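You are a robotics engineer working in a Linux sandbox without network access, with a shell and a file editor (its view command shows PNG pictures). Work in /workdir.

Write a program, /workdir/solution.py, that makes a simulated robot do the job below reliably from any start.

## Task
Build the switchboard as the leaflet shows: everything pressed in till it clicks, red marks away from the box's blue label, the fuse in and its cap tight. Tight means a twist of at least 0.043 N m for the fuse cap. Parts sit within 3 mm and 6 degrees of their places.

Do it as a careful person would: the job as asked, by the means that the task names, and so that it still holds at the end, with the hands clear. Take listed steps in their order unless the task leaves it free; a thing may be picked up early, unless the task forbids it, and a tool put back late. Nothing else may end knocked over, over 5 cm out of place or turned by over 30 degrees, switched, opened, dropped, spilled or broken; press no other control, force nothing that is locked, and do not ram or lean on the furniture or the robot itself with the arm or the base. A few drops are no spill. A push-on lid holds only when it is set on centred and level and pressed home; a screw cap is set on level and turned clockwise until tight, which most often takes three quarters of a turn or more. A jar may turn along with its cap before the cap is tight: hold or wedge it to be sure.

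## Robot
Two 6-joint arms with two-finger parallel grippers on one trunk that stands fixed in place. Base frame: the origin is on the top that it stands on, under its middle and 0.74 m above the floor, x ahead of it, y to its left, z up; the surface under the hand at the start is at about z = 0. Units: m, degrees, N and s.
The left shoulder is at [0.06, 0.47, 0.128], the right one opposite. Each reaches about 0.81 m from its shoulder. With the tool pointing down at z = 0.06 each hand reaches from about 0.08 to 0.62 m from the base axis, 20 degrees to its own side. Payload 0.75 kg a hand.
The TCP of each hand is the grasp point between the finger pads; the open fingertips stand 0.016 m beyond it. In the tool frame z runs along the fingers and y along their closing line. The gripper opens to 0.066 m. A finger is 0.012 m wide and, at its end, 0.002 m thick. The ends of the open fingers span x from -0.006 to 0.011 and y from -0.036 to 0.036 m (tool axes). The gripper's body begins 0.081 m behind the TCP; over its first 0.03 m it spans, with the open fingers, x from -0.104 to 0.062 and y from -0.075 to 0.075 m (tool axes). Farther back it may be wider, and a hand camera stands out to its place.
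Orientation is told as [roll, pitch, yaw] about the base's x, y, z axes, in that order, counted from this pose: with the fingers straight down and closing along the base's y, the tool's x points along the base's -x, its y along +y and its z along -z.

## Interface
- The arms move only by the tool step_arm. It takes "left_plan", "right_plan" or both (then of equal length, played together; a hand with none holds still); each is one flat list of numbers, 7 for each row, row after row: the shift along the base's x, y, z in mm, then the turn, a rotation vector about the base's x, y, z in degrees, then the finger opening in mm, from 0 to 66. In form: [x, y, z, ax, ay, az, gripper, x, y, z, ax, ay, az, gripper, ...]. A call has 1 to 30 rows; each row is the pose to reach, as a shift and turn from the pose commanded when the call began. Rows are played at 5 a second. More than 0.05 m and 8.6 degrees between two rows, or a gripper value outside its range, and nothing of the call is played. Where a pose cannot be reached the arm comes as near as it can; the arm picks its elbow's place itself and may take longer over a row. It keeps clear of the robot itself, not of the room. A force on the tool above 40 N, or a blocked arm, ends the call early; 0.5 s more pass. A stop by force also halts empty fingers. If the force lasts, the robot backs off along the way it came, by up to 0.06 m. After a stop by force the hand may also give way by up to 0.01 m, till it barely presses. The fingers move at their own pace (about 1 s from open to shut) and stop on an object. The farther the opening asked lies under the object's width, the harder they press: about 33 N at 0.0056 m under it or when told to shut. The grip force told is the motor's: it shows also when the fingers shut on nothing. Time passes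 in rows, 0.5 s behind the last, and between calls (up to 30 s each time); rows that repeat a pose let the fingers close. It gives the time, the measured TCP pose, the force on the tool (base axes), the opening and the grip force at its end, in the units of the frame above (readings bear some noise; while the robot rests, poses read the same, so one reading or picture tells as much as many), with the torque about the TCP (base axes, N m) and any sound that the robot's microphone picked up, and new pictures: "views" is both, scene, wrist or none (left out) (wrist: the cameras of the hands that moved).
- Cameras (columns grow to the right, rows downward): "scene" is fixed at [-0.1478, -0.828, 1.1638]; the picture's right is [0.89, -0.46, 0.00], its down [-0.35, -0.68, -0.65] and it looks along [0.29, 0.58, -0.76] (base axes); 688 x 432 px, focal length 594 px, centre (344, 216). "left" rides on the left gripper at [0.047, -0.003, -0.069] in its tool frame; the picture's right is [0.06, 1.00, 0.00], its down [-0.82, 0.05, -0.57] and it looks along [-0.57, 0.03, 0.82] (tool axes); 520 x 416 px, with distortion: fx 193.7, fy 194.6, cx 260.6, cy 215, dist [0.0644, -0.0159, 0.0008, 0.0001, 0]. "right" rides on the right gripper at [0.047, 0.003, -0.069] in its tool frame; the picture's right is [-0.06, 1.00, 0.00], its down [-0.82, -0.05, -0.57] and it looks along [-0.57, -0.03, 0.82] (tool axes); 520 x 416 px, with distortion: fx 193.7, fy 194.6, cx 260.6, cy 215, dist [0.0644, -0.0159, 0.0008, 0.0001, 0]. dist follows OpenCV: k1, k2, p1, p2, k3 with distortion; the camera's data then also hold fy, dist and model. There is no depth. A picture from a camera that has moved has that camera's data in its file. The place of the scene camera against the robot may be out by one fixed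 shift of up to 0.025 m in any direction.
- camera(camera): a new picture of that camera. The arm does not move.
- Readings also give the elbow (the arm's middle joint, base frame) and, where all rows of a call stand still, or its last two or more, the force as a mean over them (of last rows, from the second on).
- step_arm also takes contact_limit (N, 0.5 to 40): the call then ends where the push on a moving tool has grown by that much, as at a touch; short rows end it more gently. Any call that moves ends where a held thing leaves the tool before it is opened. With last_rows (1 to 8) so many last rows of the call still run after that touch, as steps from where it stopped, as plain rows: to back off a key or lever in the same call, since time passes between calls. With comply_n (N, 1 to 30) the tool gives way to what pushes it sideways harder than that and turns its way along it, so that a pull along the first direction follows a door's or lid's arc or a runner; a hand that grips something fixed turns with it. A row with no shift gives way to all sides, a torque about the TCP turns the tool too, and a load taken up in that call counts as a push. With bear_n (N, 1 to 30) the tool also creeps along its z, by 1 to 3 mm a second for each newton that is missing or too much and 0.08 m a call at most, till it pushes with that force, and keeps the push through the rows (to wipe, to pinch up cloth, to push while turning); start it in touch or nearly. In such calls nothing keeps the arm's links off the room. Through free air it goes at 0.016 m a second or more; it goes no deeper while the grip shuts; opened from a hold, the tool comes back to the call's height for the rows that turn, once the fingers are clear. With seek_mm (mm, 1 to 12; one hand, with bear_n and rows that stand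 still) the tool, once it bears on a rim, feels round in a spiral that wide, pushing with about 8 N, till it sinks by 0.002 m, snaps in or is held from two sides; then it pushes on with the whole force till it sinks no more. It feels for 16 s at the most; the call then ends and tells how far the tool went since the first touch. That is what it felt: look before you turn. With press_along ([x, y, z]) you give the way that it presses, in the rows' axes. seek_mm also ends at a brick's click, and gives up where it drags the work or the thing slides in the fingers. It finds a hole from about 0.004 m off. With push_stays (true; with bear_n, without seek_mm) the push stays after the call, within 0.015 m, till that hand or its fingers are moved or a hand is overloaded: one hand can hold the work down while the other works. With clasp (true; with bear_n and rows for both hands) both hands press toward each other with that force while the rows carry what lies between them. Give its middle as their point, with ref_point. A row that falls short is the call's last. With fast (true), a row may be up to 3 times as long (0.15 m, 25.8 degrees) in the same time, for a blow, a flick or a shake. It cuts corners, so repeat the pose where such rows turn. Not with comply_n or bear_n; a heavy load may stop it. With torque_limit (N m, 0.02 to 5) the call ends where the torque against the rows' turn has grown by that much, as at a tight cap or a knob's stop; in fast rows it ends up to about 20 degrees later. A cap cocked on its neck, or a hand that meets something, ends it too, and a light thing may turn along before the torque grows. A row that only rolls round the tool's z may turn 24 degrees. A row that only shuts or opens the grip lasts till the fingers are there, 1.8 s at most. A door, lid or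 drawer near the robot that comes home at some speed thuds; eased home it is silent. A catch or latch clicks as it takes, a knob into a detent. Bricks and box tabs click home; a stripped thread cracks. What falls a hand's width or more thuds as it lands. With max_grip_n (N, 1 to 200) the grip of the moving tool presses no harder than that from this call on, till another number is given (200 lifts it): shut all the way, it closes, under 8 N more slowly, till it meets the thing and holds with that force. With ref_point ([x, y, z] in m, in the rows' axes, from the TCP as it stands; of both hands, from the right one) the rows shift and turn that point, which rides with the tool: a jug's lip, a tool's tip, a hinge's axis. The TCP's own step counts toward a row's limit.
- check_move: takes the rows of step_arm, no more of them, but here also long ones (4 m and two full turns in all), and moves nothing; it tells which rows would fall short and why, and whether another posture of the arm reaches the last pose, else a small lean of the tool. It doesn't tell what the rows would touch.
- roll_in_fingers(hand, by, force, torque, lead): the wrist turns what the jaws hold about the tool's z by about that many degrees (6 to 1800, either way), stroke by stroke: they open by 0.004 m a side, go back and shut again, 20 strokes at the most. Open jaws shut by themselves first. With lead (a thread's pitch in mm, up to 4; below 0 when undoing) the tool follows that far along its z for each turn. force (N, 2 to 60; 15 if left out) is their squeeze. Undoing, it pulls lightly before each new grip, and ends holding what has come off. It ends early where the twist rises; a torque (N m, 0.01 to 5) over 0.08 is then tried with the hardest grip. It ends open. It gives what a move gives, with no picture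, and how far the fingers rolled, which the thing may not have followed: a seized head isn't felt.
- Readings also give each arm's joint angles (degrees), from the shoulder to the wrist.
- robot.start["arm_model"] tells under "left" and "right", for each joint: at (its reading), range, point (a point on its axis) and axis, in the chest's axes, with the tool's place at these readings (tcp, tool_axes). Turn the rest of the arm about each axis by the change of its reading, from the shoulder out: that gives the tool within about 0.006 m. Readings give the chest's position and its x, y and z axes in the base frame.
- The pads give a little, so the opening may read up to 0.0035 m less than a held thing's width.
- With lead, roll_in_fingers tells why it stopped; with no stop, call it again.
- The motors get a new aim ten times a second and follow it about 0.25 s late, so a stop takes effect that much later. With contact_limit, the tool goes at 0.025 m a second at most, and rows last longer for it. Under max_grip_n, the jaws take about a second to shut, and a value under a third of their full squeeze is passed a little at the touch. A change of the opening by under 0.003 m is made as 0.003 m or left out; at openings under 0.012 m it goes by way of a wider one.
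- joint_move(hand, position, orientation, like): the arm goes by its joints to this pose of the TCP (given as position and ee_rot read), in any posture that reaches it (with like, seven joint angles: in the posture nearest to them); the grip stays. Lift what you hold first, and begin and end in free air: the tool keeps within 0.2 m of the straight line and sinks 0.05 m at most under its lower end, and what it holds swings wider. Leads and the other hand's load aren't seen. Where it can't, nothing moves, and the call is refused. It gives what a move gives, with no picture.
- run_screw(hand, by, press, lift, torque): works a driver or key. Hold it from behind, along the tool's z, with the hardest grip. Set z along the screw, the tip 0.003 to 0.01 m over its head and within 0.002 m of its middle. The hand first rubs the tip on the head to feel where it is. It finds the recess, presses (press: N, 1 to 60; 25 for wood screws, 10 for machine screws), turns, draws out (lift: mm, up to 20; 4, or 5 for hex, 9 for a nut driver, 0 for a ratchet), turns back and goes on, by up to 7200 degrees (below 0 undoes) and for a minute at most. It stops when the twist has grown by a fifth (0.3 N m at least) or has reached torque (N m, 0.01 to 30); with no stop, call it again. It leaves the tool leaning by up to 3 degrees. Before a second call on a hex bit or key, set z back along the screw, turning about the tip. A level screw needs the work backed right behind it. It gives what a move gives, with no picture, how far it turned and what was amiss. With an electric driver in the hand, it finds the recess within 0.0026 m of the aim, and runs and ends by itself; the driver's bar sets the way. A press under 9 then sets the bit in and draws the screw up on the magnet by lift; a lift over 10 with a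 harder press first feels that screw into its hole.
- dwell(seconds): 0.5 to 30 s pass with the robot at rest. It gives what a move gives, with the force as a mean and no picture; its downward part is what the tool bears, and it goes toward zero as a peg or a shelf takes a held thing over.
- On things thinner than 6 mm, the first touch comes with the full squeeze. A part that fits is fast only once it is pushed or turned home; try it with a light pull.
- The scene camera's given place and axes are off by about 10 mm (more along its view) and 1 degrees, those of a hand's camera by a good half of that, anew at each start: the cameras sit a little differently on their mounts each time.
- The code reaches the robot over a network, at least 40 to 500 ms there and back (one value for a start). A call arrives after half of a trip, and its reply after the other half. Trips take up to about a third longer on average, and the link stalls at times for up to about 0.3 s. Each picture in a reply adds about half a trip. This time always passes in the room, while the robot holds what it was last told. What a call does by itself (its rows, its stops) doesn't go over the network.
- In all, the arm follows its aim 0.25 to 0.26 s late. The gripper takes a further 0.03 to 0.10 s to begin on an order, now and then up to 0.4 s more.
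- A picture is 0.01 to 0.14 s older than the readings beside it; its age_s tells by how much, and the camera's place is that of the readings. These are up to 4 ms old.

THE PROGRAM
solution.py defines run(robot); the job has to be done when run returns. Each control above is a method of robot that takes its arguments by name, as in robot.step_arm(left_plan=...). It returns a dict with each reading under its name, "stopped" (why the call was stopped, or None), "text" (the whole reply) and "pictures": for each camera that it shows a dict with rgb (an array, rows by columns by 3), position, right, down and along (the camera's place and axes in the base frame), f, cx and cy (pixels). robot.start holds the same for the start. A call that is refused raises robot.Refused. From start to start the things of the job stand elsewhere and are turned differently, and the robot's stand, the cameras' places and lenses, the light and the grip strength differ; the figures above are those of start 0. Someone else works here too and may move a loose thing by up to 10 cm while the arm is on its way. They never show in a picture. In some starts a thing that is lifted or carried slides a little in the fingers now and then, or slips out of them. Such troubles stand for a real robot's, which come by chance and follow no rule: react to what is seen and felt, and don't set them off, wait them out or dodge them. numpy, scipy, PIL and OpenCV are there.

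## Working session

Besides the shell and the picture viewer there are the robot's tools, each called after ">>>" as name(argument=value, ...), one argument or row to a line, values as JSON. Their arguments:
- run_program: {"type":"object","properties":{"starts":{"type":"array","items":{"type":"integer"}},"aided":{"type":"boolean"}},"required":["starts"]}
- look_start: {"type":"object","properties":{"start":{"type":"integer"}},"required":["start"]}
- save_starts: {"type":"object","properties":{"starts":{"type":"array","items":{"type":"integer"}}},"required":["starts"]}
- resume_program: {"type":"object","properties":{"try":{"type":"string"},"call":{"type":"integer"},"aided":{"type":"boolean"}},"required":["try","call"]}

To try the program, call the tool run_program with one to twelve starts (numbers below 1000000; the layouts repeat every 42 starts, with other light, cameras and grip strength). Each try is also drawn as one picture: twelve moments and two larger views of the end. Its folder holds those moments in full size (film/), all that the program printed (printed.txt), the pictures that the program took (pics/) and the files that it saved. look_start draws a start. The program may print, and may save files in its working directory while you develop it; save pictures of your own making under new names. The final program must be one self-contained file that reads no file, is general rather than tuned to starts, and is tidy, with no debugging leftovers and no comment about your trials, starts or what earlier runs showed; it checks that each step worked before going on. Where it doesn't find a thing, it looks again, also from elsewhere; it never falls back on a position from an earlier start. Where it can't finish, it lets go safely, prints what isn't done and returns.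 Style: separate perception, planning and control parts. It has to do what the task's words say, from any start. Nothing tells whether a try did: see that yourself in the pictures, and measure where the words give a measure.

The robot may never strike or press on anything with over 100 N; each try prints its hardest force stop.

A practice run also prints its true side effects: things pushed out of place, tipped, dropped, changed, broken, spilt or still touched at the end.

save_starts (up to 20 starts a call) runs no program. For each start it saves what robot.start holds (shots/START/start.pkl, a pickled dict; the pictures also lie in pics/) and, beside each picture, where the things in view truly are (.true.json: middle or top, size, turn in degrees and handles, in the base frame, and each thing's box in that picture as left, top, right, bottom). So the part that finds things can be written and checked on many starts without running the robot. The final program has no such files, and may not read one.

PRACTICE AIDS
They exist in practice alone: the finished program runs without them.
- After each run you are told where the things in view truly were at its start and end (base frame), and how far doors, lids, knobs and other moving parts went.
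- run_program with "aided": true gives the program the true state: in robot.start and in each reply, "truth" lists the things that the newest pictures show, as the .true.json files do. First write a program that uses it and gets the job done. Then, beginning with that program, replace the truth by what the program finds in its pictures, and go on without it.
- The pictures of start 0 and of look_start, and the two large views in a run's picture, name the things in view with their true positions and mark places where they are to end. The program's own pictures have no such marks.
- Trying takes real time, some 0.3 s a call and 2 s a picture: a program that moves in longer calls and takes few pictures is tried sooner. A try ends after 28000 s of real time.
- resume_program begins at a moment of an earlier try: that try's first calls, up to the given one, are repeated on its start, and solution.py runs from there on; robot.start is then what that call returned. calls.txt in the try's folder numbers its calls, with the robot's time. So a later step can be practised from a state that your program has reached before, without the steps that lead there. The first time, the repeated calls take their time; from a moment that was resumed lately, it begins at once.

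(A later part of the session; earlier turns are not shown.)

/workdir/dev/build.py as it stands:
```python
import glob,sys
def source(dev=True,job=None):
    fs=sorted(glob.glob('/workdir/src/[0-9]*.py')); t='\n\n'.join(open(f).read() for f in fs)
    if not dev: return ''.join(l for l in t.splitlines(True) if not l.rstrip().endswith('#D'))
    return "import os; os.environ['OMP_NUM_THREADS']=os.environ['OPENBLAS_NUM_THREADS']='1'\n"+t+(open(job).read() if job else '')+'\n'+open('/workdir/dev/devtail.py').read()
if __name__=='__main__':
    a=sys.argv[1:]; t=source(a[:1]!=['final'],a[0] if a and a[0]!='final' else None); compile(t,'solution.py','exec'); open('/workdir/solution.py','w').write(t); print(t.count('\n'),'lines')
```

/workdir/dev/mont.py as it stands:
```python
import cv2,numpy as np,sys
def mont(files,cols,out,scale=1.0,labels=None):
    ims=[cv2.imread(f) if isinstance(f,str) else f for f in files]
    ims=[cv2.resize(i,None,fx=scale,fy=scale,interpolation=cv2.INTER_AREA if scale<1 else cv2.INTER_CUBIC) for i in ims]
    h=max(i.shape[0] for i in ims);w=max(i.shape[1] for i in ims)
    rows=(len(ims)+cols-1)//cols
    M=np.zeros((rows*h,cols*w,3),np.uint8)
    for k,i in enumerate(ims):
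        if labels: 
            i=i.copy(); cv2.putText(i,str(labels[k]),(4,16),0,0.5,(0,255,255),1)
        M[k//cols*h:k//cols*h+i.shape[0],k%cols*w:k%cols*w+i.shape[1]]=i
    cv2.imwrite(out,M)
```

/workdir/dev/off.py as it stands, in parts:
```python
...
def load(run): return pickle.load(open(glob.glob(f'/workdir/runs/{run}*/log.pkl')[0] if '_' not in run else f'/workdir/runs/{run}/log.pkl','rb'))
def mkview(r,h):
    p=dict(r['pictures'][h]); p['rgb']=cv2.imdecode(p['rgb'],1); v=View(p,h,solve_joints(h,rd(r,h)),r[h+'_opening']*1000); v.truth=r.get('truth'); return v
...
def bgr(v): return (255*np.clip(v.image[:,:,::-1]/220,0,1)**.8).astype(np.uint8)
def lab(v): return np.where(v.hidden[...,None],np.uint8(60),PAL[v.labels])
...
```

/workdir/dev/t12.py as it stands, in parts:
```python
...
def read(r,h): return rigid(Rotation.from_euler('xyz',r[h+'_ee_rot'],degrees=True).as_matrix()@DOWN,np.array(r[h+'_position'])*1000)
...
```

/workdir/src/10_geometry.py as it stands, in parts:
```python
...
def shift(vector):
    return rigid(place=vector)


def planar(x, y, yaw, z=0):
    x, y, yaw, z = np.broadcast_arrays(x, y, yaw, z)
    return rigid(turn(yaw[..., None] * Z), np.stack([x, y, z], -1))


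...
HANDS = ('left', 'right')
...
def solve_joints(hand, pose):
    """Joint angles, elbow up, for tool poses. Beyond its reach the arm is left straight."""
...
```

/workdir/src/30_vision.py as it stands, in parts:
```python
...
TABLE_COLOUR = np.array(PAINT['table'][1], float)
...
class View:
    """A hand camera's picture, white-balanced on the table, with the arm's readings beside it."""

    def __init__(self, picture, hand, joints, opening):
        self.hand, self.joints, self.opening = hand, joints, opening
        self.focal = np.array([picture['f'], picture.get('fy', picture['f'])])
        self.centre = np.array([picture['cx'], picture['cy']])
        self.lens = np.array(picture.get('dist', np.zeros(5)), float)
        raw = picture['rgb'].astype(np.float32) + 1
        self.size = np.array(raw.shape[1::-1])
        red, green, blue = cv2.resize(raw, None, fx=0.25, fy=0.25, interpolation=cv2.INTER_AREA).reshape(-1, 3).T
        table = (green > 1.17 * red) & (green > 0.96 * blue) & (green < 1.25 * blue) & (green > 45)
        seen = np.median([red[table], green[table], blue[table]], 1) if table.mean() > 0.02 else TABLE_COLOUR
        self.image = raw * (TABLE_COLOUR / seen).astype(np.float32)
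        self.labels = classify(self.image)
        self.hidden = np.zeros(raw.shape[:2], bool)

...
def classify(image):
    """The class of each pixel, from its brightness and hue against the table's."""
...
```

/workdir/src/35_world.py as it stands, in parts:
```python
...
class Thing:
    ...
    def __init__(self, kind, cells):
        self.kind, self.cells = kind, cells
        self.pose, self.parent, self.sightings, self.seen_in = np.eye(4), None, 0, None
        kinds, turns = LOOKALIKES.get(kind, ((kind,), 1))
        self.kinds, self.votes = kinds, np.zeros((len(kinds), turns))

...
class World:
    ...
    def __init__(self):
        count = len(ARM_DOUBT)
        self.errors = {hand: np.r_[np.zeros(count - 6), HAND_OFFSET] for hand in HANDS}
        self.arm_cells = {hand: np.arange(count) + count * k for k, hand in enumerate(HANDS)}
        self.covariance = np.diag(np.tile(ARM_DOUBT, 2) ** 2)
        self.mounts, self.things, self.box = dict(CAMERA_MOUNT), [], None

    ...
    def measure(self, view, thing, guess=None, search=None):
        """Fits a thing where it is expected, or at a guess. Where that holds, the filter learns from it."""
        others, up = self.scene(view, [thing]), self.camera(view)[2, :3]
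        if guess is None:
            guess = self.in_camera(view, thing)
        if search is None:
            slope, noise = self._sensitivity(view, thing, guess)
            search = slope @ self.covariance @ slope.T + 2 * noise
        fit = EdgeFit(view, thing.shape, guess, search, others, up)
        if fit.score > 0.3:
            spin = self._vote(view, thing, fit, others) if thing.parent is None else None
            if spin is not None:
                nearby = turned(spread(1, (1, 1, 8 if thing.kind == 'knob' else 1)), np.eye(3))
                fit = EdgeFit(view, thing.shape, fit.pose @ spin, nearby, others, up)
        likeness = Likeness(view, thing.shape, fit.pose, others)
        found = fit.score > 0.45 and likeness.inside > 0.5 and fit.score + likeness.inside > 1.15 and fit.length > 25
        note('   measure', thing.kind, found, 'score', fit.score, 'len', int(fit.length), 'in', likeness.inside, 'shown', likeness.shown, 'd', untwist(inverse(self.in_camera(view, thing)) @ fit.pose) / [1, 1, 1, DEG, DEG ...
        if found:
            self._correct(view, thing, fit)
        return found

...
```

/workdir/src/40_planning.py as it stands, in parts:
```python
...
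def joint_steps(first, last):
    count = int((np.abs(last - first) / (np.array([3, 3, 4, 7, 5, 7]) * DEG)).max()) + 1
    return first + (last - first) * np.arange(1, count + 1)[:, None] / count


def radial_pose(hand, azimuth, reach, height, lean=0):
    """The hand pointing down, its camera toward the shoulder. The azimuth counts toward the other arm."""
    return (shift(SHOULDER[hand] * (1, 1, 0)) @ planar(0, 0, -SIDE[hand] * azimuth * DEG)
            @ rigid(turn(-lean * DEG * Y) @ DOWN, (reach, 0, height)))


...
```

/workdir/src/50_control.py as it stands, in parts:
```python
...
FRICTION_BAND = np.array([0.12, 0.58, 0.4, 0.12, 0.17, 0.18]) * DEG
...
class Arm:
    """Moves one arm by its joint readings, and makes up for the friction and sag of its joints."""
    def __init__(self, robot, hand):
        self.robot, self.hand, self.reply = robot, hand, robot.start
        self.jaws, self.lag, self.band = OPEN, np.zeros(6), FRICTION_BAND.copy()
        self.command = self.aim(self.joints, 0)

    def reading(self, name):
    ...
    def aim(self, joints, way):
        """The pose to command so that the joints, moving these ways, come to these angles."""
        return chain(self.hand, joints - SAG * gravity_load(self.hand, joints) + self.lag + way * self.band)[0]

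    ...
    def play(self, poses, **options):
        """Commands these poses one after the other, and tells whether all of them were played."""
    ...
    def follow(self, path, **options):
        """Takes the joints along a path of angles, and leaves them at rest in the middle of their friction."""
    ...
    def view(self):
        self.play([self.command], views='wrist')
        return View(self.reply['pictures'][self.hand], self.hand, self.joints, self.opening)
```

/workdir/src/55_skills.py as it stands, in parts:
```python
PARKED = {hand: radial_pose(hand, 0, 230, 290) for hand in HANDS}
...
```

```bash
cd /workdir; cat runs/015_start3/notes.txt | cut -c1-330 | sed -n '20,400p'
```

```text
[68 p32]   adopt? block True [ 414. -342.    8.] score 0.81 in 0.86 around 0.94 shown 1.00 0
[68 p32]   adopt? knob True [ 202. -139.    8.] score 0.96 in 0.76 around 1.00 shown 1.00 0
[68 p32]   adopt? fuse cap True [ 536. -410.    9.] score 0.84 in 0.80 around 1.00 shown 1.00 0
[68 p32]   adopt? fuse holder True [488. -25.  11.] score 0.98 in 0.92 around 1.00 shown 1.00 0
[68 p32]   adopt? fuse holder True [197. 128.  10.] score 0.90 in 0.82 around 0.98 shown 1.00 0
[68 p32]   adopt? fuse holder True [295. 105.  10.] score 0.96 in 0.83 around 1.00 shown 1.00 0
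[68 p32]   adopt? fuse holder True [431.  48.  10.] score 0.93 in 0.92 around 0.95 shown 1.00 0
[68 p32]   adopt? fuse holder True [403. 176.  11.] score 0.84 in 0.71 around 1.00 shown 1.00 0
[68 p32]   adopt? frame True [173. 298.   5.] score 0.81 in 0.74 around 0.99 shown 0.78 0
[68 p32]   adopt? fuse holder True [565. 198.  11.] score 0.89 in 0.89 around 0.98 shown 1.00 0
[68 p32]     box [351.31 -95.27  20.01] -89.96 40 999 470.58
[68 p32]     socket [ 274.52 -400.39   15.53] -187.89 4 228.44 428.12
[68 p32]     socket [ 219.7  -519.13   15.55] -133.48 2 257.76 489.84
[68 p32]     regulator [  70.45 -297.63   20.26] 2.90 2 219.64 85.40
[68 p32]     frame [ 291.15 -247.59    4.02] 14.71 8 999 0
[68 p32]     block [ 414.78 -342.27    7.73] 70.80 6 999 0
[68 p32]     knob [ 202.97 -139.32    8.15] -177.10 6 999 264.92
[68 p32]     fuse cap [ 537.7  -409.71    8.95] 15.00 6 999 0
[68 p32]     fuse holder [488.15 -24.49  10.54] 30.94 6 0.00 999
[68 p32]     switch [197.2  129.11  10.53] -190.55 6 33.19 5.99
[68 p32]     fuse holder [295.62 107.01  10.47] -112.29 8 209.08 999
[68 p32]     pilot light [431.04  47.16  10.32] 53.61 6 102.72 999
[68 p32]     switch [404.22 177.96  10.54] 56.03 8 288.82 36.74
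[68 p32]     frame [173.4  296.74   4.06] -234.72 4 999 0
[68 p32]     fuse holder [564.69 198.36  10.66] 32.76 3 0.00 999
[69 p32]    check [ 222.84 -522.11   38.03] every row is in reach
[69 p32]   plan socket 7.36 [('r', 0, 7, 0.0), ('r', 1, 7, 0.3)] 2 2
[72 p33]   take socket 16 True [-0.06 -0.04  0.03  0.2   0.03 -0.09]
[74 p34]   take socket 0 True [-0.01 -0.04  0.04  0.39  0.03 -0.08]
[76 p34]   grip [ 0.03  0.2  -0.65] opening 43.20 44.40
[78 p35]   held [ 0.88 -0.06 -0.68 -0.11 -1.38  0.03]
[78 p35]   plan socket 0.47 [('r', 1, 8, 0.5)] 1 1
[80 p36] look [-2.36 -3.64 50.71 -0.01  0.43  0.04]
[81 p36] moved 26 [ 0.67  0.29 26.94  0.07 -0.06  0.13] [2.1 1.  0.6] 
[82 p37] look [ 0.66  0.22 26.77 -0.05 -0.14  0.12]
[83 p37] moved 26 [ 0.17 -2.53 23.57 -0.45 -0.13  0.03] [-1.1 -2.1 -1.5] 
[84 p38] look [ 0.05 -2.32 23.73 -0.36 -0.08  0.02]
[85 p38] moved 26 [-0.83  0.85 27.7  -0.05  0.31 -0.06] [1.4 1.  0.7] 
[86 p39] look [-0.79  0.77 27.51 -0.09  0.26 -0.06]
[87 p39] moved 12 [-0.63  0.52 12.9   0.1   0.16  0.33] [ 1.3  1.  -0.1] 
[88 p40] look [-0.39  0.62 13.04  0.69  0.19  0.32]
[89 p40] moved 6 [ 0.61 -0.24  5.36 -0.01 -0.09 -0.12] [ 1.   1.1 -0.2] 
[90 p41] look [ 0.57 -0.43  5.14 -0.53 -0.15 -0.17]
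[91 p41] moved 3 [-0.21  0.07  1.92  0.07 -0.16  0.06] [-0.3 -0.5 -1.1] 
[92 p42] look [-0.17  0.    1.86 -0.08 -0.2   0.02]
[93 p42] 
[96 p43] rest True [-0.11  0.03  1.14  0.16 -0.08 -0.03]
[99 p43] touch [-0.99 -0.07 35.05]
[100 p43] bear 5 [-2.43  1.35 32.8 ] [ 0.3 -0.7  4.8] 
[101 p43] bear 10 [-2.71  2.07 32.28] [-2.5 -3.7 11.3] 
[102 p43] bear 15 [-3.37  2.35 31.46] [-1.4 -0.8 16.6] heard: snap
[103 p43] bear 20 [-3.88  2.69 31.34] [-2.4 -4.2 20.4] 
[104 p43] bear 25 [-5.12  3.71 31.2 ] [-3.  -4.3 25.2] 
[105 p43] bear 30 [-6.36  4.58 31.16] [-2.6 -4.6 31.3] 
[106 p43] after [-6.47  4.68 31.16] [-3.6 -4.3 31.7]
[107 p43] up [-0.39 -0.07 34.25] [-0.04  1.67  6.12  0.08 -6.32 -1.03] [ 0.    1.15  0.48 -0.1  -0.05  0.  ]
[108 p43] jm [-2.49  2.18 43.92] [-0.05  1.86  1.06 -0.11 -0.4   0.08] 
[109 p43] jm2 [-2.73  2.11 45.31] [-0.03  1.7   1.07 -0.11 -0.39  0.12]
[110 p44] end True [-0.07  0.01 -0.05  0.27  0.01  0.08] box [-1.93  1.57  0.   -0.   -0.   -0.1 ]
[113 p45]   inspect switch 800.26 186.73
[114 p45]    check [ 121.4  -117.58   36.  ] every row is in reach
[115 p45]    check [ 122.92 -114.95   34.5 ] left hand would fall short: row 7, 8, 9, 10, 11, 12 (row 7: the arm would meet the other arm; short by 0.061 m and 10.0 degrees; no clear posture reac
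[115 p45]   plan switch 16.80 [('l', 0, 32, 2.9), ('l', 38, 52, 1.9), ('r', 38, 0, 0.0), ('r', 1, 0, 0.0)] 17 6
[119 p46]   take switch 16 True [ 0.01  0.01  0.1   0.06 -0.13 -0.  ]
[121 p47]   take switch 0 True [ 0.04 -0.    0.08  0.08 -0.3  -0.02]
[124 p47]   grip [-1.14  0.16  0.13] opening 43.80 45.00
[126 p48]   held [-0.88  0.15  0.96  0.53  1.32  0.3 ]
[127 p48]    check [ 121.4  -117.58   36.  ] every row is in reach
[128 p48]    check [ 123.42 -113.75   34.37] every row is in reach
[128 p48]   plan switch 7.87 [('l', 17, 53, 1.9), ('r', 17, 0, 0.0), ('r', 1, 0, 0.0)] 10 3
[130 p49]    measure frame False score 1.00 len 532 in 0.28 shown 0.38 d [ 0.11 -1.64 -0.06 -0.31 -0.05 -0.06]
[133 p49]   set down [-0.7   0.15  0.42 -0.13  0.07 -0.13]
[135 p50]    measure frame False score 1.00 len 529 in 0.26 shown 0.39 d [ 0.32 -1.03 -0.37 -0.34 -0.01 -0.05]
[136 p50]    check [ 121.42 -118.6    35.91] right hand would fall short: row 11, 12 (row 11: the arm would meet the other arm; short by 0.046 m and 0.0 degrees; no clear posture reaches the last
[137 p50]    check [ 118.59 -123.43   35.94] right hand would fall short: row 7, 8, 9, 10, 11, 12 (row 7: joint 6 at its end (1 is at the shoulder); short by 0.011 m and 60.0 degrees; another pos
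[138 p50]    check [ 122.04 -117.56   35.45] right hand would fall short: row 10, 11, 12 (row 10: the arm would meet the other arm; short by 0.008 m and 0.0 degrees; no clear posture reaches the 
[139 p50]    check [ 119.23 -122.34   36.22] right hand would fall short: row 7, 8, 9, 10, 11, 12 (row 7: joint 6 at its end (1 is at the shoulder); short by 0.012 m and 60.0 degrees; no clear po
[140 p50]    check [ 120.78 -119.69   36.2 ] every row is in reach
[140 p50]   plan switch 6.93 [('r', 0, 7, 0.0), ('r', 1, 7, 0.9)] 2 10
[144 p51]   take switch 16 True [-0.09  0.01 -0.08 -0.06 -0.26  0.12]
[146 p52]   take switch 0 True [-0.12  0.03 -0.12 -0.14 -0.15  0.25]
[148 p52]   grip [-0.93  0.32  0.59] opening 43.80 45.00
[150 p53]   held [-1.54  0.01  0.77  0.14  1.07  0.19]
[150 p53]   plan switch 1.39 [('r', 1, 8, 1.4)] 1 1
[153 p54]    measure frame False score 0.99 len 177 in 0.28 shown 0.26 d [-0.38 -0.49 -0.51 -0.05 -0.08  0.  ]
[153 p54] look [-0.73  0.31 49.77  0.32 -0.42  0.02]
[154 p54] moved 26 [ 0.55 -0.43 22.66 -0.07 -0.22  0.05] [-2.7 -3.2 -1.3] 
[155 p55]    measure box False score 0.97 len 3280 in 0.44 shown 0.67 d [ 0.01  0.09 -0.08 -0.15  0.02 -0.03]
[155 p55] look [ 0.6  -0.36 23.18 -0.06 -0.98  0.2 ]
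[156 p55] moved 26 [ 0.72  0.89 24.95 -0.15 -0.07 -0.08] [-2.1 -1.6 -1.3] 
[157 p56] look [ 0.52  0.97 25.96  0.02 -0.51 -0.  ]
[158 p56] moved 26 [ 0.41  0.43 22.34 -0.08 -0.31  0.02] [ 3.8  5.1 -0.5] 
[159 p57] look [ 0.63  0.18 22.58 -0.24 -0.84 -0.1 ]
[160 p57] moved 12 [ 0.65  0.44 15.29  0.08  0.26 -0.06] [-1.2 -1.9 -1. ] 
[161 p58] look [ 1.11  0.37 15.11  0.06 -0.54 -0.3 ]
[162 p58] moved 6 [ 0.33  0.97 13.72  0.37  0.65 -0.11] [-5.2 -6.8  0. ] 
[163 p59] look [ 0.84  0.79 13.73  0.3   0.32 -0.19]
[164 p59] moved 3 [-0.77  0.84  9.59  0.09  0.52  0.11] [-2.7 -5.3  3.6] 
[165 p60]    measure box False score 0.49 len 3014 in 0.47 shown 0.60 d [-0.3   1.24 -0.15 -0.03  0.49  0.22]
[165 p60] look [-0.67  0.79  9.46  0.05  0.15  0.09]
[166 p60] 
[169 p61]    measure frame False score 0.99 len 287 in 0.30 shown 0.39 d [-0.95 -0.63 -0.21 -0.18  0.07 -0.11]
[169 p61] rest True [-0.29  0.14  8.85 -0.41 -0.21 -0.11]
[172 p61] touch [-0.87  0.33 43.76]
[173 p61] bear 5 [-3.22 -0.16 41.07] [4.  5.3 4.4] 
[174 p61] bear 10 [-3.57 -0.05 40.6 ] [ 2.   4.2 11.6] 
[175 p61] bear 15 [-4.    0.44 40.33] [ 0.  -0.3 15.9] 
[176 p61] bear 20 [-4.36  1.77 39.48] [-2.3 -3.4 21. ] 
[177 p61] bear 25 [-5.6   3.18 33.3 ] [-2.7 -3.  26.6] heard: snap
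[178 p61] bear 30 [-6.56  4.18 33.14] [-3.3 -3.2 30.4] 
[179 p61] after [-6.49  4.27 33.04] [-2.2 -3.9 28.5]
[180 p61] up [ 0.59 -0.76 34.41] [ 0.05 -0.12 10.53 -0.21 -9.49  0.1 ] [ 0.    1.19  0.49  0.01 -0.03  0.  ]
[181 p61] jm [-3.43  1.56 47.62] [-0.    1.79  0.62  0.09  0.01  0.23] 
[182 p61] jm2 [-3.66  1.56 48.12] [-0.01  1.74  0.61  0.15 -0.01  0.22]
[183 p62]    measure frame False score 0.96 len 294 in 0.30 shown 0.38 d [-1.29 -0.82 -0.5  -0.14  0.11 -0.08]
[183 p62] end True [-0.24  0.2   0.17 -0.45 -0.27 -0.32] box [-1.83  0.46  0.    0.    0.    0.03]
[184 p62]    check [ 272.18 -398.83   35.97] right hand would fall short: row 8, 9, 10, 11, 12, 13, 14 (row 8: joint 6 at its end (1 is at the shoulder); short by 0.013 m and 116.0 degrees; anoth
[185 p62]    check [ 277.72 -399.6    35.97] every row is in reach
[185 p62]   plan socket 6.00 [('r', 0, 0, 0.0), ('r', 1, 0, 0.0)] 2 4
[187 p63]   take socket 16 True [ 0.06  0.17  0.01  0.02 -0.11  0.02]
[189 p64]   take socket 0 True [ 0.02  0.2   0.01 -0.04 -0.06  0.05]
[192 p64]   grip [-1.05  0.71 -0.51] opening 43.80 45.00
[194 p65]   held [-0.81 -0.11 -0.47 -0.24 -0.26  0.13]
[194 p65]   plan socket 0.00 [('r', 1, 0, 0.0)] 1 1
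[196 p66] look [ 1.07 -0.72 48.24  0.2   0.42  0.07]
[197 p66] moved 26 [-1.23 -0.48 25.79 -0.02  0.14  0.16] [-1.4 -0.2  0.2] 
[198 p67] look [-1.49 -0.48 25.65 -0.06  0.34  0.18]
[199 p67] moved 26 [-0.42  0.65 26.11  0.14  0.05 -0.33] [ 0.5  0.2 -1.7] 
[200 p68] look [-0.54  0.58 26.01  0.08  0.08 -0.32]
[201 p68] moved 26 [ 1.24 -0.67 26.14 -0.24 -0.32  0.06] [-1.3 -2.1 -0.5] 
[202 p69] look [ 1.05 -0.67 26.27 -0.17 -0.46  0.06]
[203 p69] moved 12 [-1.31  0.77 14.51  0.12 -0.06  0.23] [-2.  -2.9 -0.3] 
[204 p70] look [-1.29  0.66 14.5   0.17  0.05  0.16]
[205 p70] moved 6 [-0.88  0.33  6.08  0.16  0.06 -0.1 ] [1.7 0.5 0.1] 
[206 p71] look [-0.95  0.34  5.65  0.28  0.31 -0.16]
[207 p71] moved 3 [-0.55  0.04  4.95  0.28  0.31 -0.16] [1.2 0.8 0.8] 
[208 p72] look [-0.2  -0.15  4.9   0.31  0.   -0.21]
[209 p72] 
[212 p73] rest True [-0.21  0.06  1.15 -0.1   0.11 -0.08]
[215 p73] touch [ 0.35 -0.91 32.29]
[216 p73] bear 5 [-1.71  0.97 31.94] [-0.3 -0.7  5.4] 
[217 p73] bear 10 [-2.05  1.19 31.84] [-1.2 -1.3 10.9] 
[218 p73] bear 15 [-2.55  1.67 31.42] [-2.  -2.2 16.8] 
[219 p73] bear 20 [-3.39  2.56 30.8 ] [-3.3 -3.  20.4] heard: snap
[220 p73] bear 25 [-4.52  3.92 30.67] [-3.3 -4.6 25. ] 
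[221 p73] bear 30 [-5.43  4.81 30.76] [-5.  -4.7 31. ] 
[222 p73] after [-5.56  4.91 30.75] [-4.5 -4.7 30.4]
[223 p73] up [ 1.46 -1.6  35.11] [ 0.1   2.42  4.22 -0.07 -5.04 -0.03] [ 0.    0.99  0.47 -0.01 -0.01  0.  ]
[224 p73] jm [-1.61  1.   45.59] [0.01 2.02 0.67 0.02 0.06 0.07] 
[225 p73] jm2 [-1.64  1.53 46.99] [-0.03  1.91  0.57  0.01  0.13  0.03]
[226 p74] end True [-0.25  0.04 -0.27 -0.02  0.16 -0.13] box [-2.58  2.97  0.   -0.   -0.   -0.24]
[226 p74] cpu 35.16
```

View /workdir/runs/015_start3/film.png

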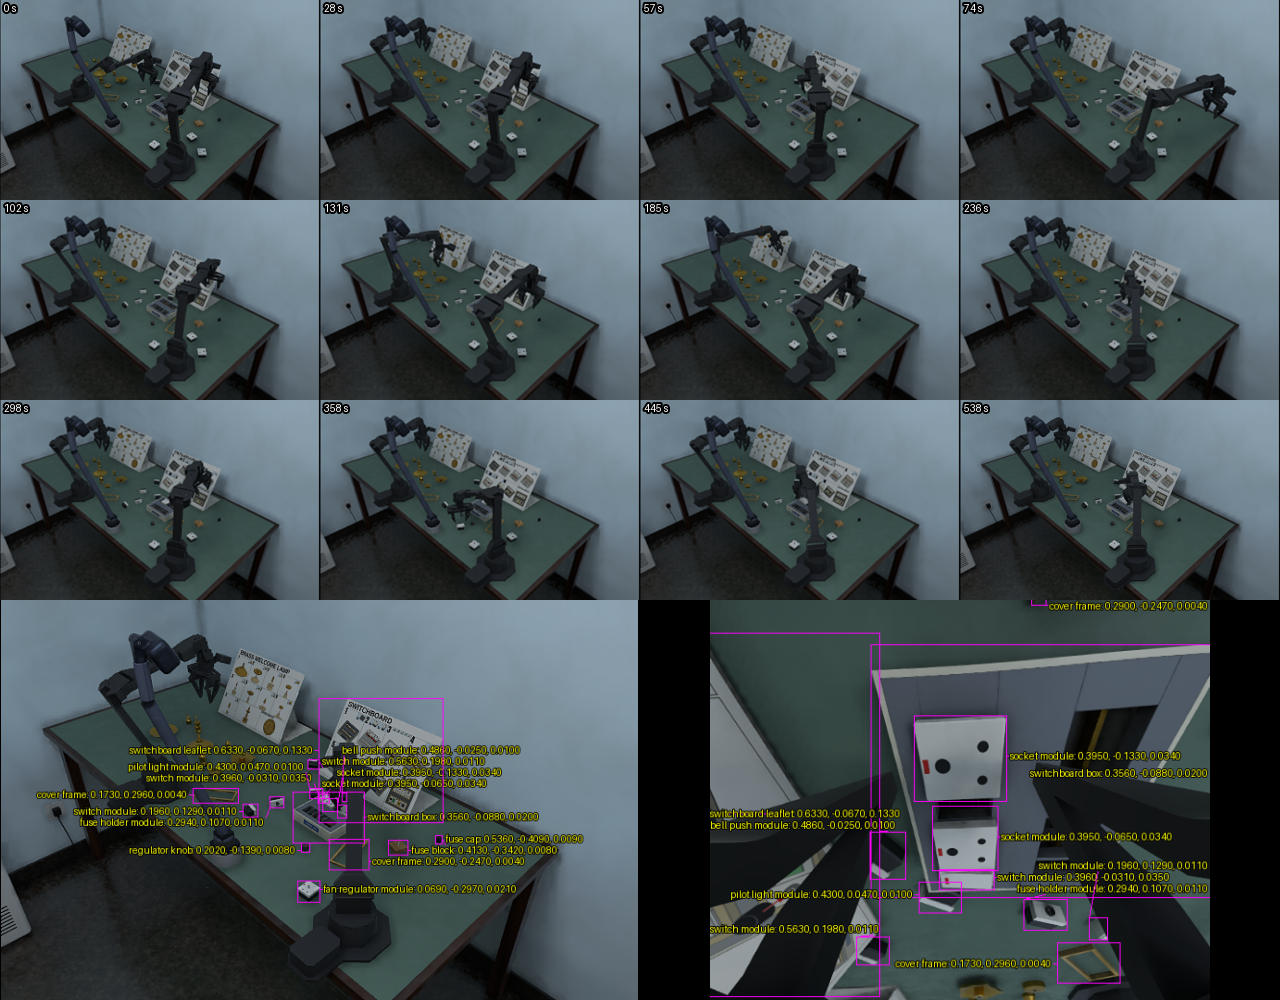

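```bash
cd /workdir/dev; cat > t16.py <<'E'
exec(open('/workdir/dev/off.py').read())
L=load(sys.argv[1]); R=[(r,h) for n,k,r in L[1:] for h in r.get('pictures') or {}]
V=[mkview(*R[int(i)-1]) for i in sys.argv[2:]]
cv2.imwrite('m1.png',np.vstack([np.hstack([bgr(v) for v in V]),np.hstack([lab(v) for v in V])]))
E
python t16.py 015 49 55 60
```

```text
(no output)
```

View /workdir/dev/m1.png

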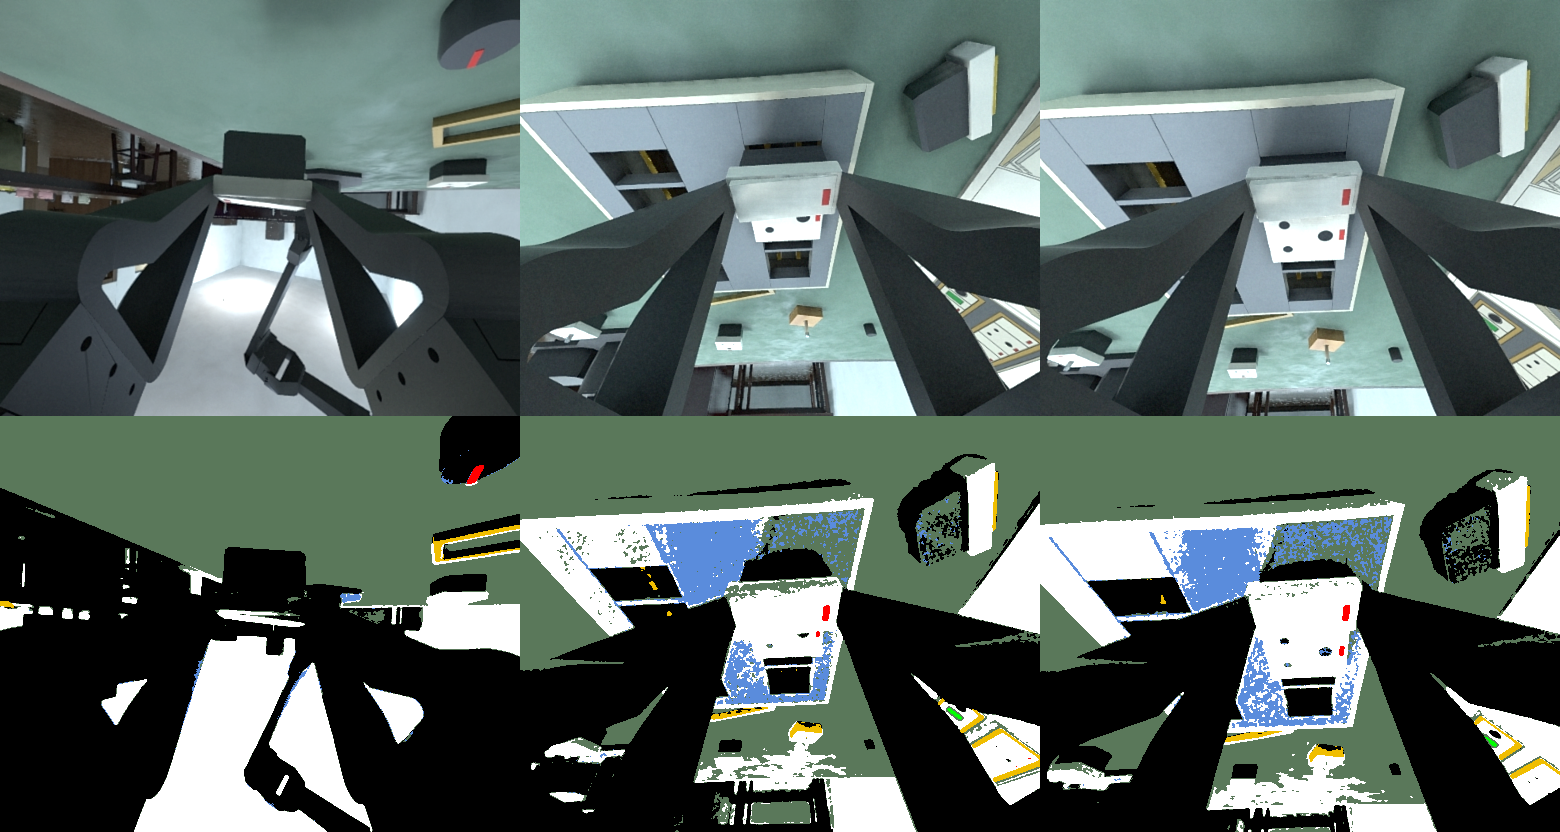

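```bash
cd /workdir/dev; cat > t17.py <<'E'
exec(open('/workdir/dev/off.py').read())
L=load(sys.argv[1])
for i,(r,h) in enumerate([(r,h) for n,k,r in L[1:] for h in r.get('pictures') or {}],1):
    raw=cv2.imdecode(r['pictures'][h]['rgb'],1).astype(np.float32)+1
    red, green, blue = cv2.resize(raw, None, fx=0.25, fy=0.25, interpolation=cv2.INTER_AREA).reshape(-1, 3).T
    o=[]
    for table in ((green > 1.17 * red) & (green > 0.96 * blue) & (green < 1.25 * blue) & (green > 45), (green > 1.15 * red) & (green > 1.0 * blue) & (green < 1.3 * blue) & (green > 45)):
        s=np.median([red[table], green[table], blue[table]], 1); o+=[table.mean(),s[1],s[1]/s[0],s[1]/s[2]]
    if h=='right': print(i,h,np.array(o),raw.mean().round())
E
python t17.py 015
```

```text
4 right [ 0.3  82.25  1.38  1.05  0.3  82.25  1.38  1.05] 64.0
5 right [ 0.31 89.75  1.37  1.04  0.31 89.81  1.37  1.04] 80.0
6 right [ 0.32 85.12  1.37  1.04  0.31 85.12  1.37  1.04] 81.0
7 right [ 0.37 87.06  1.38  1.05  0.36 87.12  1.38  1.05] 58.0
8 right [ 0.43 87.62  1.37  1.04  0.43 87.81  1.36  1.04] 65.0
9 right [ 0.36 89.06  1.38  1.05  0.36 89.19  1.38  1.05] 56.0
10 right [ 0.39 87.25  1.37  1.05  0.38 87.38  1.37  1.05] 62.0
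11 right [ 0.5  87.06  1.38  1.04  0.5  87.19  1.38  1.04] 72.0
12 right [ 0.36 87.75  1.37  1.04  0.36 87.75  1.37  1.04] 83.0
13 right [ 0.31 89.5   1.37  1.05  0.31 89.5   1.37  1.05] 80.0
14 right [ 0.27 93.69  1.38  1.04  0.26 93.69  1.38  1.04] 83.0
15 right [ 0.38 81.44  1.38  1.05  0.38 81.44  1.38  1.05] 78.0
16 right [ 0.42 88.25  1.37  1.05  0.41 88.25  1.37  1.05] 78.0
17 right [ 0.39 84.75  1.38  1.04  0.39 84.88  1.38  1.04] 62.0
18 right [ 0.33 79.81  1.38  1.05  0.33 79.88  1.38  1.04] 71.0
19 right [ 0.25 91.19  1.37  1.05  0.25 91.25  1.37  1.05] 91.0
20 right [ 0.33 82.56  1.38  1.05  0.33 82.56  1.38  1.05] 85.0
21 right [ 0.26 86.69  1.39  1.04  0.26 86.69  1.39  1.04] 90.0
33 right [ 0.46 77.56  1.37  1.04  0.46 77.78  1.37  1.04] 60.0
34 right [ 0.5  76.12  1.37  1.03  0.5  76.25  1.37  1.03] 59.0
35 right [ 0.42 77.22  1.37  1.04  0.41 77.5   1.37  1.04] 57.0
36 right [ 0.24 75.81  1.38  1.05  0.24 75.81  1.38  1.05] 62.0
37 right [ 0.2  80.81  1.38  1.05  0.2  80.94  1.38  1.05] 67.0
38 right [ 0.2  81.06  1.38  1.05  0.2  81.12  1.38  1.05] 66.0
39 right [ 0.19 71.62  1.39  1.05  0.19 71.69  1.39  1.05] 59.0
40 right [ 0.17 77.44  1.37  1.04  0.17 77.56  1.37  1.05] 65.0
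41 right [ 0.16 85.94  1.37  1.04  0.16 86.12  1.37  1.05] 74.0
42 right [ 0.14 77.44  1.38  1.05  0.14 77.56  1.38  1.05] 66.0
43 right [ 0.22 76.    1.38  1.05  0.22 76.09  1.38  1.05] 65.0
44 right [ 0.22 79.75  1.37  1.05  0.22 79.88  1.38  1.05] 69.0
45 right [ 0.58 81.56  1.39  1.04  0.59 81.44  1.39  1.04] 61.0
51 right [ 0.57 91.81  1.37  1.04  0.56 91.75  1.37  1.04] 67.0
52 right [ 0.6  94.94  1.36  1.04  0.59 94.88  1.36  1.04] 69.0
53 right [ 0.54 94.5   1.37  1.04  0.53 94.5   1.37  1.04] 66.0
54 right [ 0.33 79.69  1.33  1.02  0.3  79.19  1.34  1.03] 59.0
55 right [ 0.33 78.81  1.31  1.02  0.3  77.22  1.32  1.03] 61.0
56 right [ 0.32 75.38  1.33  1.02  0.29 73.88  1.33  1.02] 56.0
57 right [ 0.3  71.75  1.34  1.03  0.26 70.5   1.33  1.02] 51.0
58 right [ 0.29 70.62  1.33  1.02  0.26 69.62  1.33  1.02] 52.0
59 right [ 0.33 73.31  1.33  1.02  0.29 71.44  1.33  1.03] 56.0
60 right [ 0.34 76.19  1.32  1.02  0.3  74.25  1.33  1.03] 60.0
61 right [ 0.38 83.38  1.34  1.03  0.35 82.31  1.34  1.03] 65.0
62 right [ 0.39 84.72  1.34  1.03  0.36 83.5   1.33  1.03] 67.0
63 right [ 0.61 85.94  1.36  1.04  0.61 86.    1.37  1.04] 68.0
64 right [ 0.63 87.56  1.36  1.04  0.62 87.56  1.36  1.04] 68.0
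65 right [ 0.56 85.31  1.37  1.04  0.56 85.31  1.37  1.04] 66.0
66 right [ 0.38 77.56  1.35  1.05  0.37 77.62  1.35  1.05] 65.0
67 right [ 0.35 71.25  1.37  1.05  0.35 71.25  1.37  1.05] 60.0
68 right [ 0.36 77.31  1.36  1.05  0.36 77.34  1.36  1.05] 65.0
69 right [ 0.37 75.88  1.36  1.05  0.37 75.94  1.36  1.05] 64.0
70 right [ 0.35 79.19  1.36  1.05  0.35 79.25  1.36  1.05] 66.0
71 right [ 0.34 78.19  1.37  1.05  0.34 78.19  1.36  1.05] 65.0
72 right [ 0.34 72.5   1.37  1.06  0.34 72.56  1.37  1.06] 60.0
73 right [ 0.38 75.12  1.36  1.05  0.38 75.19  1.36  1.05] 65.0
74 right [ 0.38 83.62  1.36  1.05  0.37 83.69  1.36  1.05] 73.0
```

```bash
cd /workdir; python - <<'E'
s=open('src/30_vision.py').read()
i=s.index("        red, green, blue = cv2.resize(raw"); j=s.index("        self.labels = classify(self.image)")
s=s[:i]+'''        small = cv2.resize(raw, None, fx=0.25, fy=0.25, interpolation=cv2.INTER_AREA).reshape(-1, 3)
        hues = small / small[:, 1:2]
        table = (hues[:, 0] < 0.85) & (hues[:, 2] > 0.8) & (hues[:, 2] < 1.04) & (small[:, 1] > 45)
        self.cast = np.median(hues[table], 0) if table.mean() > 0.02 else TABLE_COLOUR / TABLE_COLOUR[1]
        cast = np.median([self.cast, *casts], 0)
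        table &= np.abs(hues - cast).max(1) < 0.05
        level = np.median(small[table, 1]) if table.mean() > 0.02 else 85
        self.image = raw * (TABLE_COLOUR / cast / level).astype(np.float32)
'''+s[j:]
s=s.replace("def __init__(self, picture, hand, joints, opening):","def __init__(self, picture, hand, joints, opening, casts=()):")
s=s.replace('''white-balanced on the table, with the arm's readings beside it."""''','''with the arm's readings beside it.

    It is white-balanced on the table, whose hue is taken from this and the camera's earlier pictures (casts).
    """''')
open('src/30_vision.py','w').write(s)
s=open('src/50_control.py').read()
s=s.replace('''        return View(self.reply['pictures'][self.hand], self.hand, self.joints, self.opening)
''','''        view = View(self.reply['pictures'][self.hand], self.hand, self.joints, self.opening, self.casts)
        self.casts = (self.casts + [view.cast])[:18]
        return view
''').replace("        self.command = self.aim(self.joints, 0)\n","        self.command, self.casts = self.aim(self.joints, 0), []\n")
open('src/50_control.py','w').write(s)
s=open('src/35_world.py').read()
s=s.replace("found = fit.score > 0.45 and likeness.inside > 0.5 and fit.score + likeness.inside > 1.15 and fit.length > 25","found = fit.score > 0.45 and likeness.inside > 0.2 and fit.score + likeness.inside > 1.15 and fit.length > 25")
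open('src/35_world.py','w').write(s)
E
cat > dev/x_fric.py <<'E'

def run(robot):
    rng=np.random.default_rng(1); out=[]
    arms={h:Arm(robot,h) for h in HANDS}
    for h,a in arms.items(): a.follow(joint_steps(a.joints,solve_joints(h,PARKED[h])))
    for h,a in arms.items():
        for r,az in ((560,50),(400,40)):
            T=radial_pose(h,az,r,110)@planar(0,0,rng.uniform(-2,2))
            q0=solve_joints(h,T); a.follow(joint_steps(a.joints,q0)); a.lag[:]=0; a.band=FRICTION_BAND.copy()
            for mode in ('jump','dither1','dither2','dither3'):
                for k in range(8):
                    q=solve_joints(h,shift(rng.normal(size=3)*(2,2,4))@T); b=a.joints; way=np.sign(q-b)
                    if mode=='jump': P=[a.aim(q,way)]*3
                    elif mode=='dither1': P=[a.aim(q,way*A*(-1)**i) for i,A in enumerate((2,1.7,1.45,1.25,1.1,.95,.8,.65,.5)) for _ in range(2)]
                    elif mode=='dither2': P=[a.aim(q,way*A*(-1)**i) for i,A in enumerate(np.linspace(2.5,.6,20))]
                    else: P=[a.aim(q,way*A) for A in (1,1,1.3,1.3,-1.2,-1.2,1.1,1.1,-1,-1,.9,.9)]
                    a.play(P+[a.aim(q,0)]); out.append((h,r,mode,b,q,a.joints))
        a.follow(joint_steps(a.joints,solve_joints(h,PARKED[h])))
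    pickle.dump(out,open('fric.pkl','wb'))
E
python dev/build.py dev/x_fric.py
```

```text
1686 lines
```

>>> run_program(
  starts=[3,5],
)

```text
start 3: the program ran to its end; ended at 529 s after 136 calls; force stops 0; side effects: none; picture: runs/016_start3/film.png
truly, at the start (base frame, m): switchboard box middle [0.35, -0.095, 0.02], turned -90.0 degrees; cartridge fuse middle [0.413, -0.342, 0.021], turned -109.0 degrees; switch module middle [0.563, 0.198, 0.011], turned -147.0 degrees; socket module middle [0.218, -0.518, 0.016], turned -134.0 degrees; switch module middle [0.403, 0.178, 0.011], turned 56.0 degrees; socket module middle [0.273, -0.4, 0.016], turned 172.0 degrees; fuse holder module middle [0.294, 0.107, 0.011], turned 68.0 degrees; pilot light module middle [0.43, 0.047, 0.01], turned -126.0 degrees; switch module middle [0.196, 0.129, 0.011], turned 169.0 degrees; bell push module middle [0.486, -0.025, 0.01], turned -149.0 degrees; fan regulator module middle [0.069, -0.297, 0.021], turned 3.0 degrees; regulator knob middle [0.202, -0.139, 0.008], turned -175.0 degrees; fuse cap middle [0.536, -0.409, 0.009], turned 8.0 degrees; cover frame middle [0.173, 0.296, 0.004], turned -55.0 degrees; cover frame middle [0.29, -0.247, 0.004], turned 15.0 degrees; fuse block middle [0.413, -0.342, 0.008], turned -109.0 degrees
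truly, at the end (base frame, m): switchboard box middle [0.35, -0.095, 0.02], turned -90.0 degrees; cartridge fuse middle [0.413, -0.342, 0.021], turned -109.0 degrees; switch module middle [0.563, 0.198, 0.011], turned -147.0 degrees; socket module middle [0.218, -0.518, 0.016], turned -134.0 degrees; switch module middle [0.403, 0.178, 0.011], turned 56.0 degrees; socket module middle [0.273, -0.4, 0.016], turned 172.0 degrees; fuse holder module middle [0.294, 0.107, 0.011], turned 68.0 degrees; pilot light module middle [0.43, 0.047, 0.01], turned -126.0 degrees; switch module middle [0.196, 0.129, 0.011], turned 169.0 degrees; bell push module middle [0.486, -0.025, 0.01], turned -149.0 degrees; fan regulator module middle [0.069, -0.297, 0.021], turned 3.0 degrees; regulator knob middle [0.202, -0.139, 0.008], turned -175.0 degrees; fuse cap middle [0.536, -0.409, 0.009], turned 8.0 degrees; cover frame middle [0.173, 0.296, 0.004], turned -55.0 degrees; cover frame middle [0.29, -0.247, 0.004], turned 15.0 degrees; long lamp stem middle [0.26, 0.5, 0.04], turned -90.0 degrees

start 5: the program ran to its end; ended at 494 s after 136 calls; force stops 0; side effects: none; picture: runs/016_start5/film.png
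truly, at the start (base frame, m): switchboard box middle [0.353, 0.07, 0.02], turned 175.0 degrees; cartridge fuse middle [0.347, -0.294, 0.021], turned -79.0 degrees; switch module middle [0.291, 0.268, 0.011], turned 0.0 degrees; socket module middle [0.056, -0.309, 0.016], turned 53.0 degrees; switch module middle [0.065, 0.314, 0.011], turned 156.0 degrees; socket module middle [0.159, -0.228, 0.016], turned -155.0 degrees; fuse holder module middle [0.311, 0.393, 0.011], turned -130.0 degrees; pilot light module middle [0.117, 0.041, 0.01], turned 153.0 degrees; switch module middle [0.175, 0.126, 0.011], turned -63.0 degrees; bell push module middle [0.374, 0.405, 0.01], turned 5.0 degrees; fan regulator module middle [0.253, -0.184, 0.021], turned -44.0 degrees; regulator knob middle [0.215, -0.009, 0.008], turned -176.0 degrees; fuse cap middle [0.232, -0.057, 0.009], turned 136.0 degrees; cover frame middle [0.435, 0.261, 0.004], turned 66.0 degrees; cover frame middle [0.408, -0.158, 0.004], turned -143.0 degrees; switchboard leaflet middle [0.619, 0.055, 0.133], turned -90.0 degrees
truly, at the end (base frame, m): switchboard box middle [0.353, 0.07, 0.02], turned 175.0 degrees; cartridge fuse middle [0.347, -0.294, 0.021], turned -79.0 degrees; switch module middle [0.291, 0.268, 0.011], turned 0.0 degrees; socket module middle [0.056, -0.309, 0.016], turned 53.0 degrees; switch module middle [0.065, 0.314, 0.011], turned 156.0 degrees; socket module middle [0.159, -0.228, 0.016], turned -155.0 degrees; fuse holder module middle [0.311, 0.393, 0.011], turned -130.0 degrees; pilot light module middle [0.117, 0.041, 0.01], turned 153.0 degrees; switch module middle [0.175, 0.126, 0.011], turned -63.0 degrees; bell push module middle [0.374, 0.405, 0.01],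 turned 5.0 degrees; fan regulator module middle [0.253, -0.184, 0.021], turned -44.0 degrees; regulator knob middle [0.215, -0.009, 0.008], turned -176.0 degrees; fuse cap middle [0.232, -0.057, 0.009], turned 136.0 degrees; cover frame middle [0.435, 0.261, 0.004], turned 66.0 degrees; cover frame middle [0.408, -0.158, 0.004], turned -143.0 degrees; lamp oil bowl middle [0.33, 0.565, 0.012], turned -90.0 degrees
```

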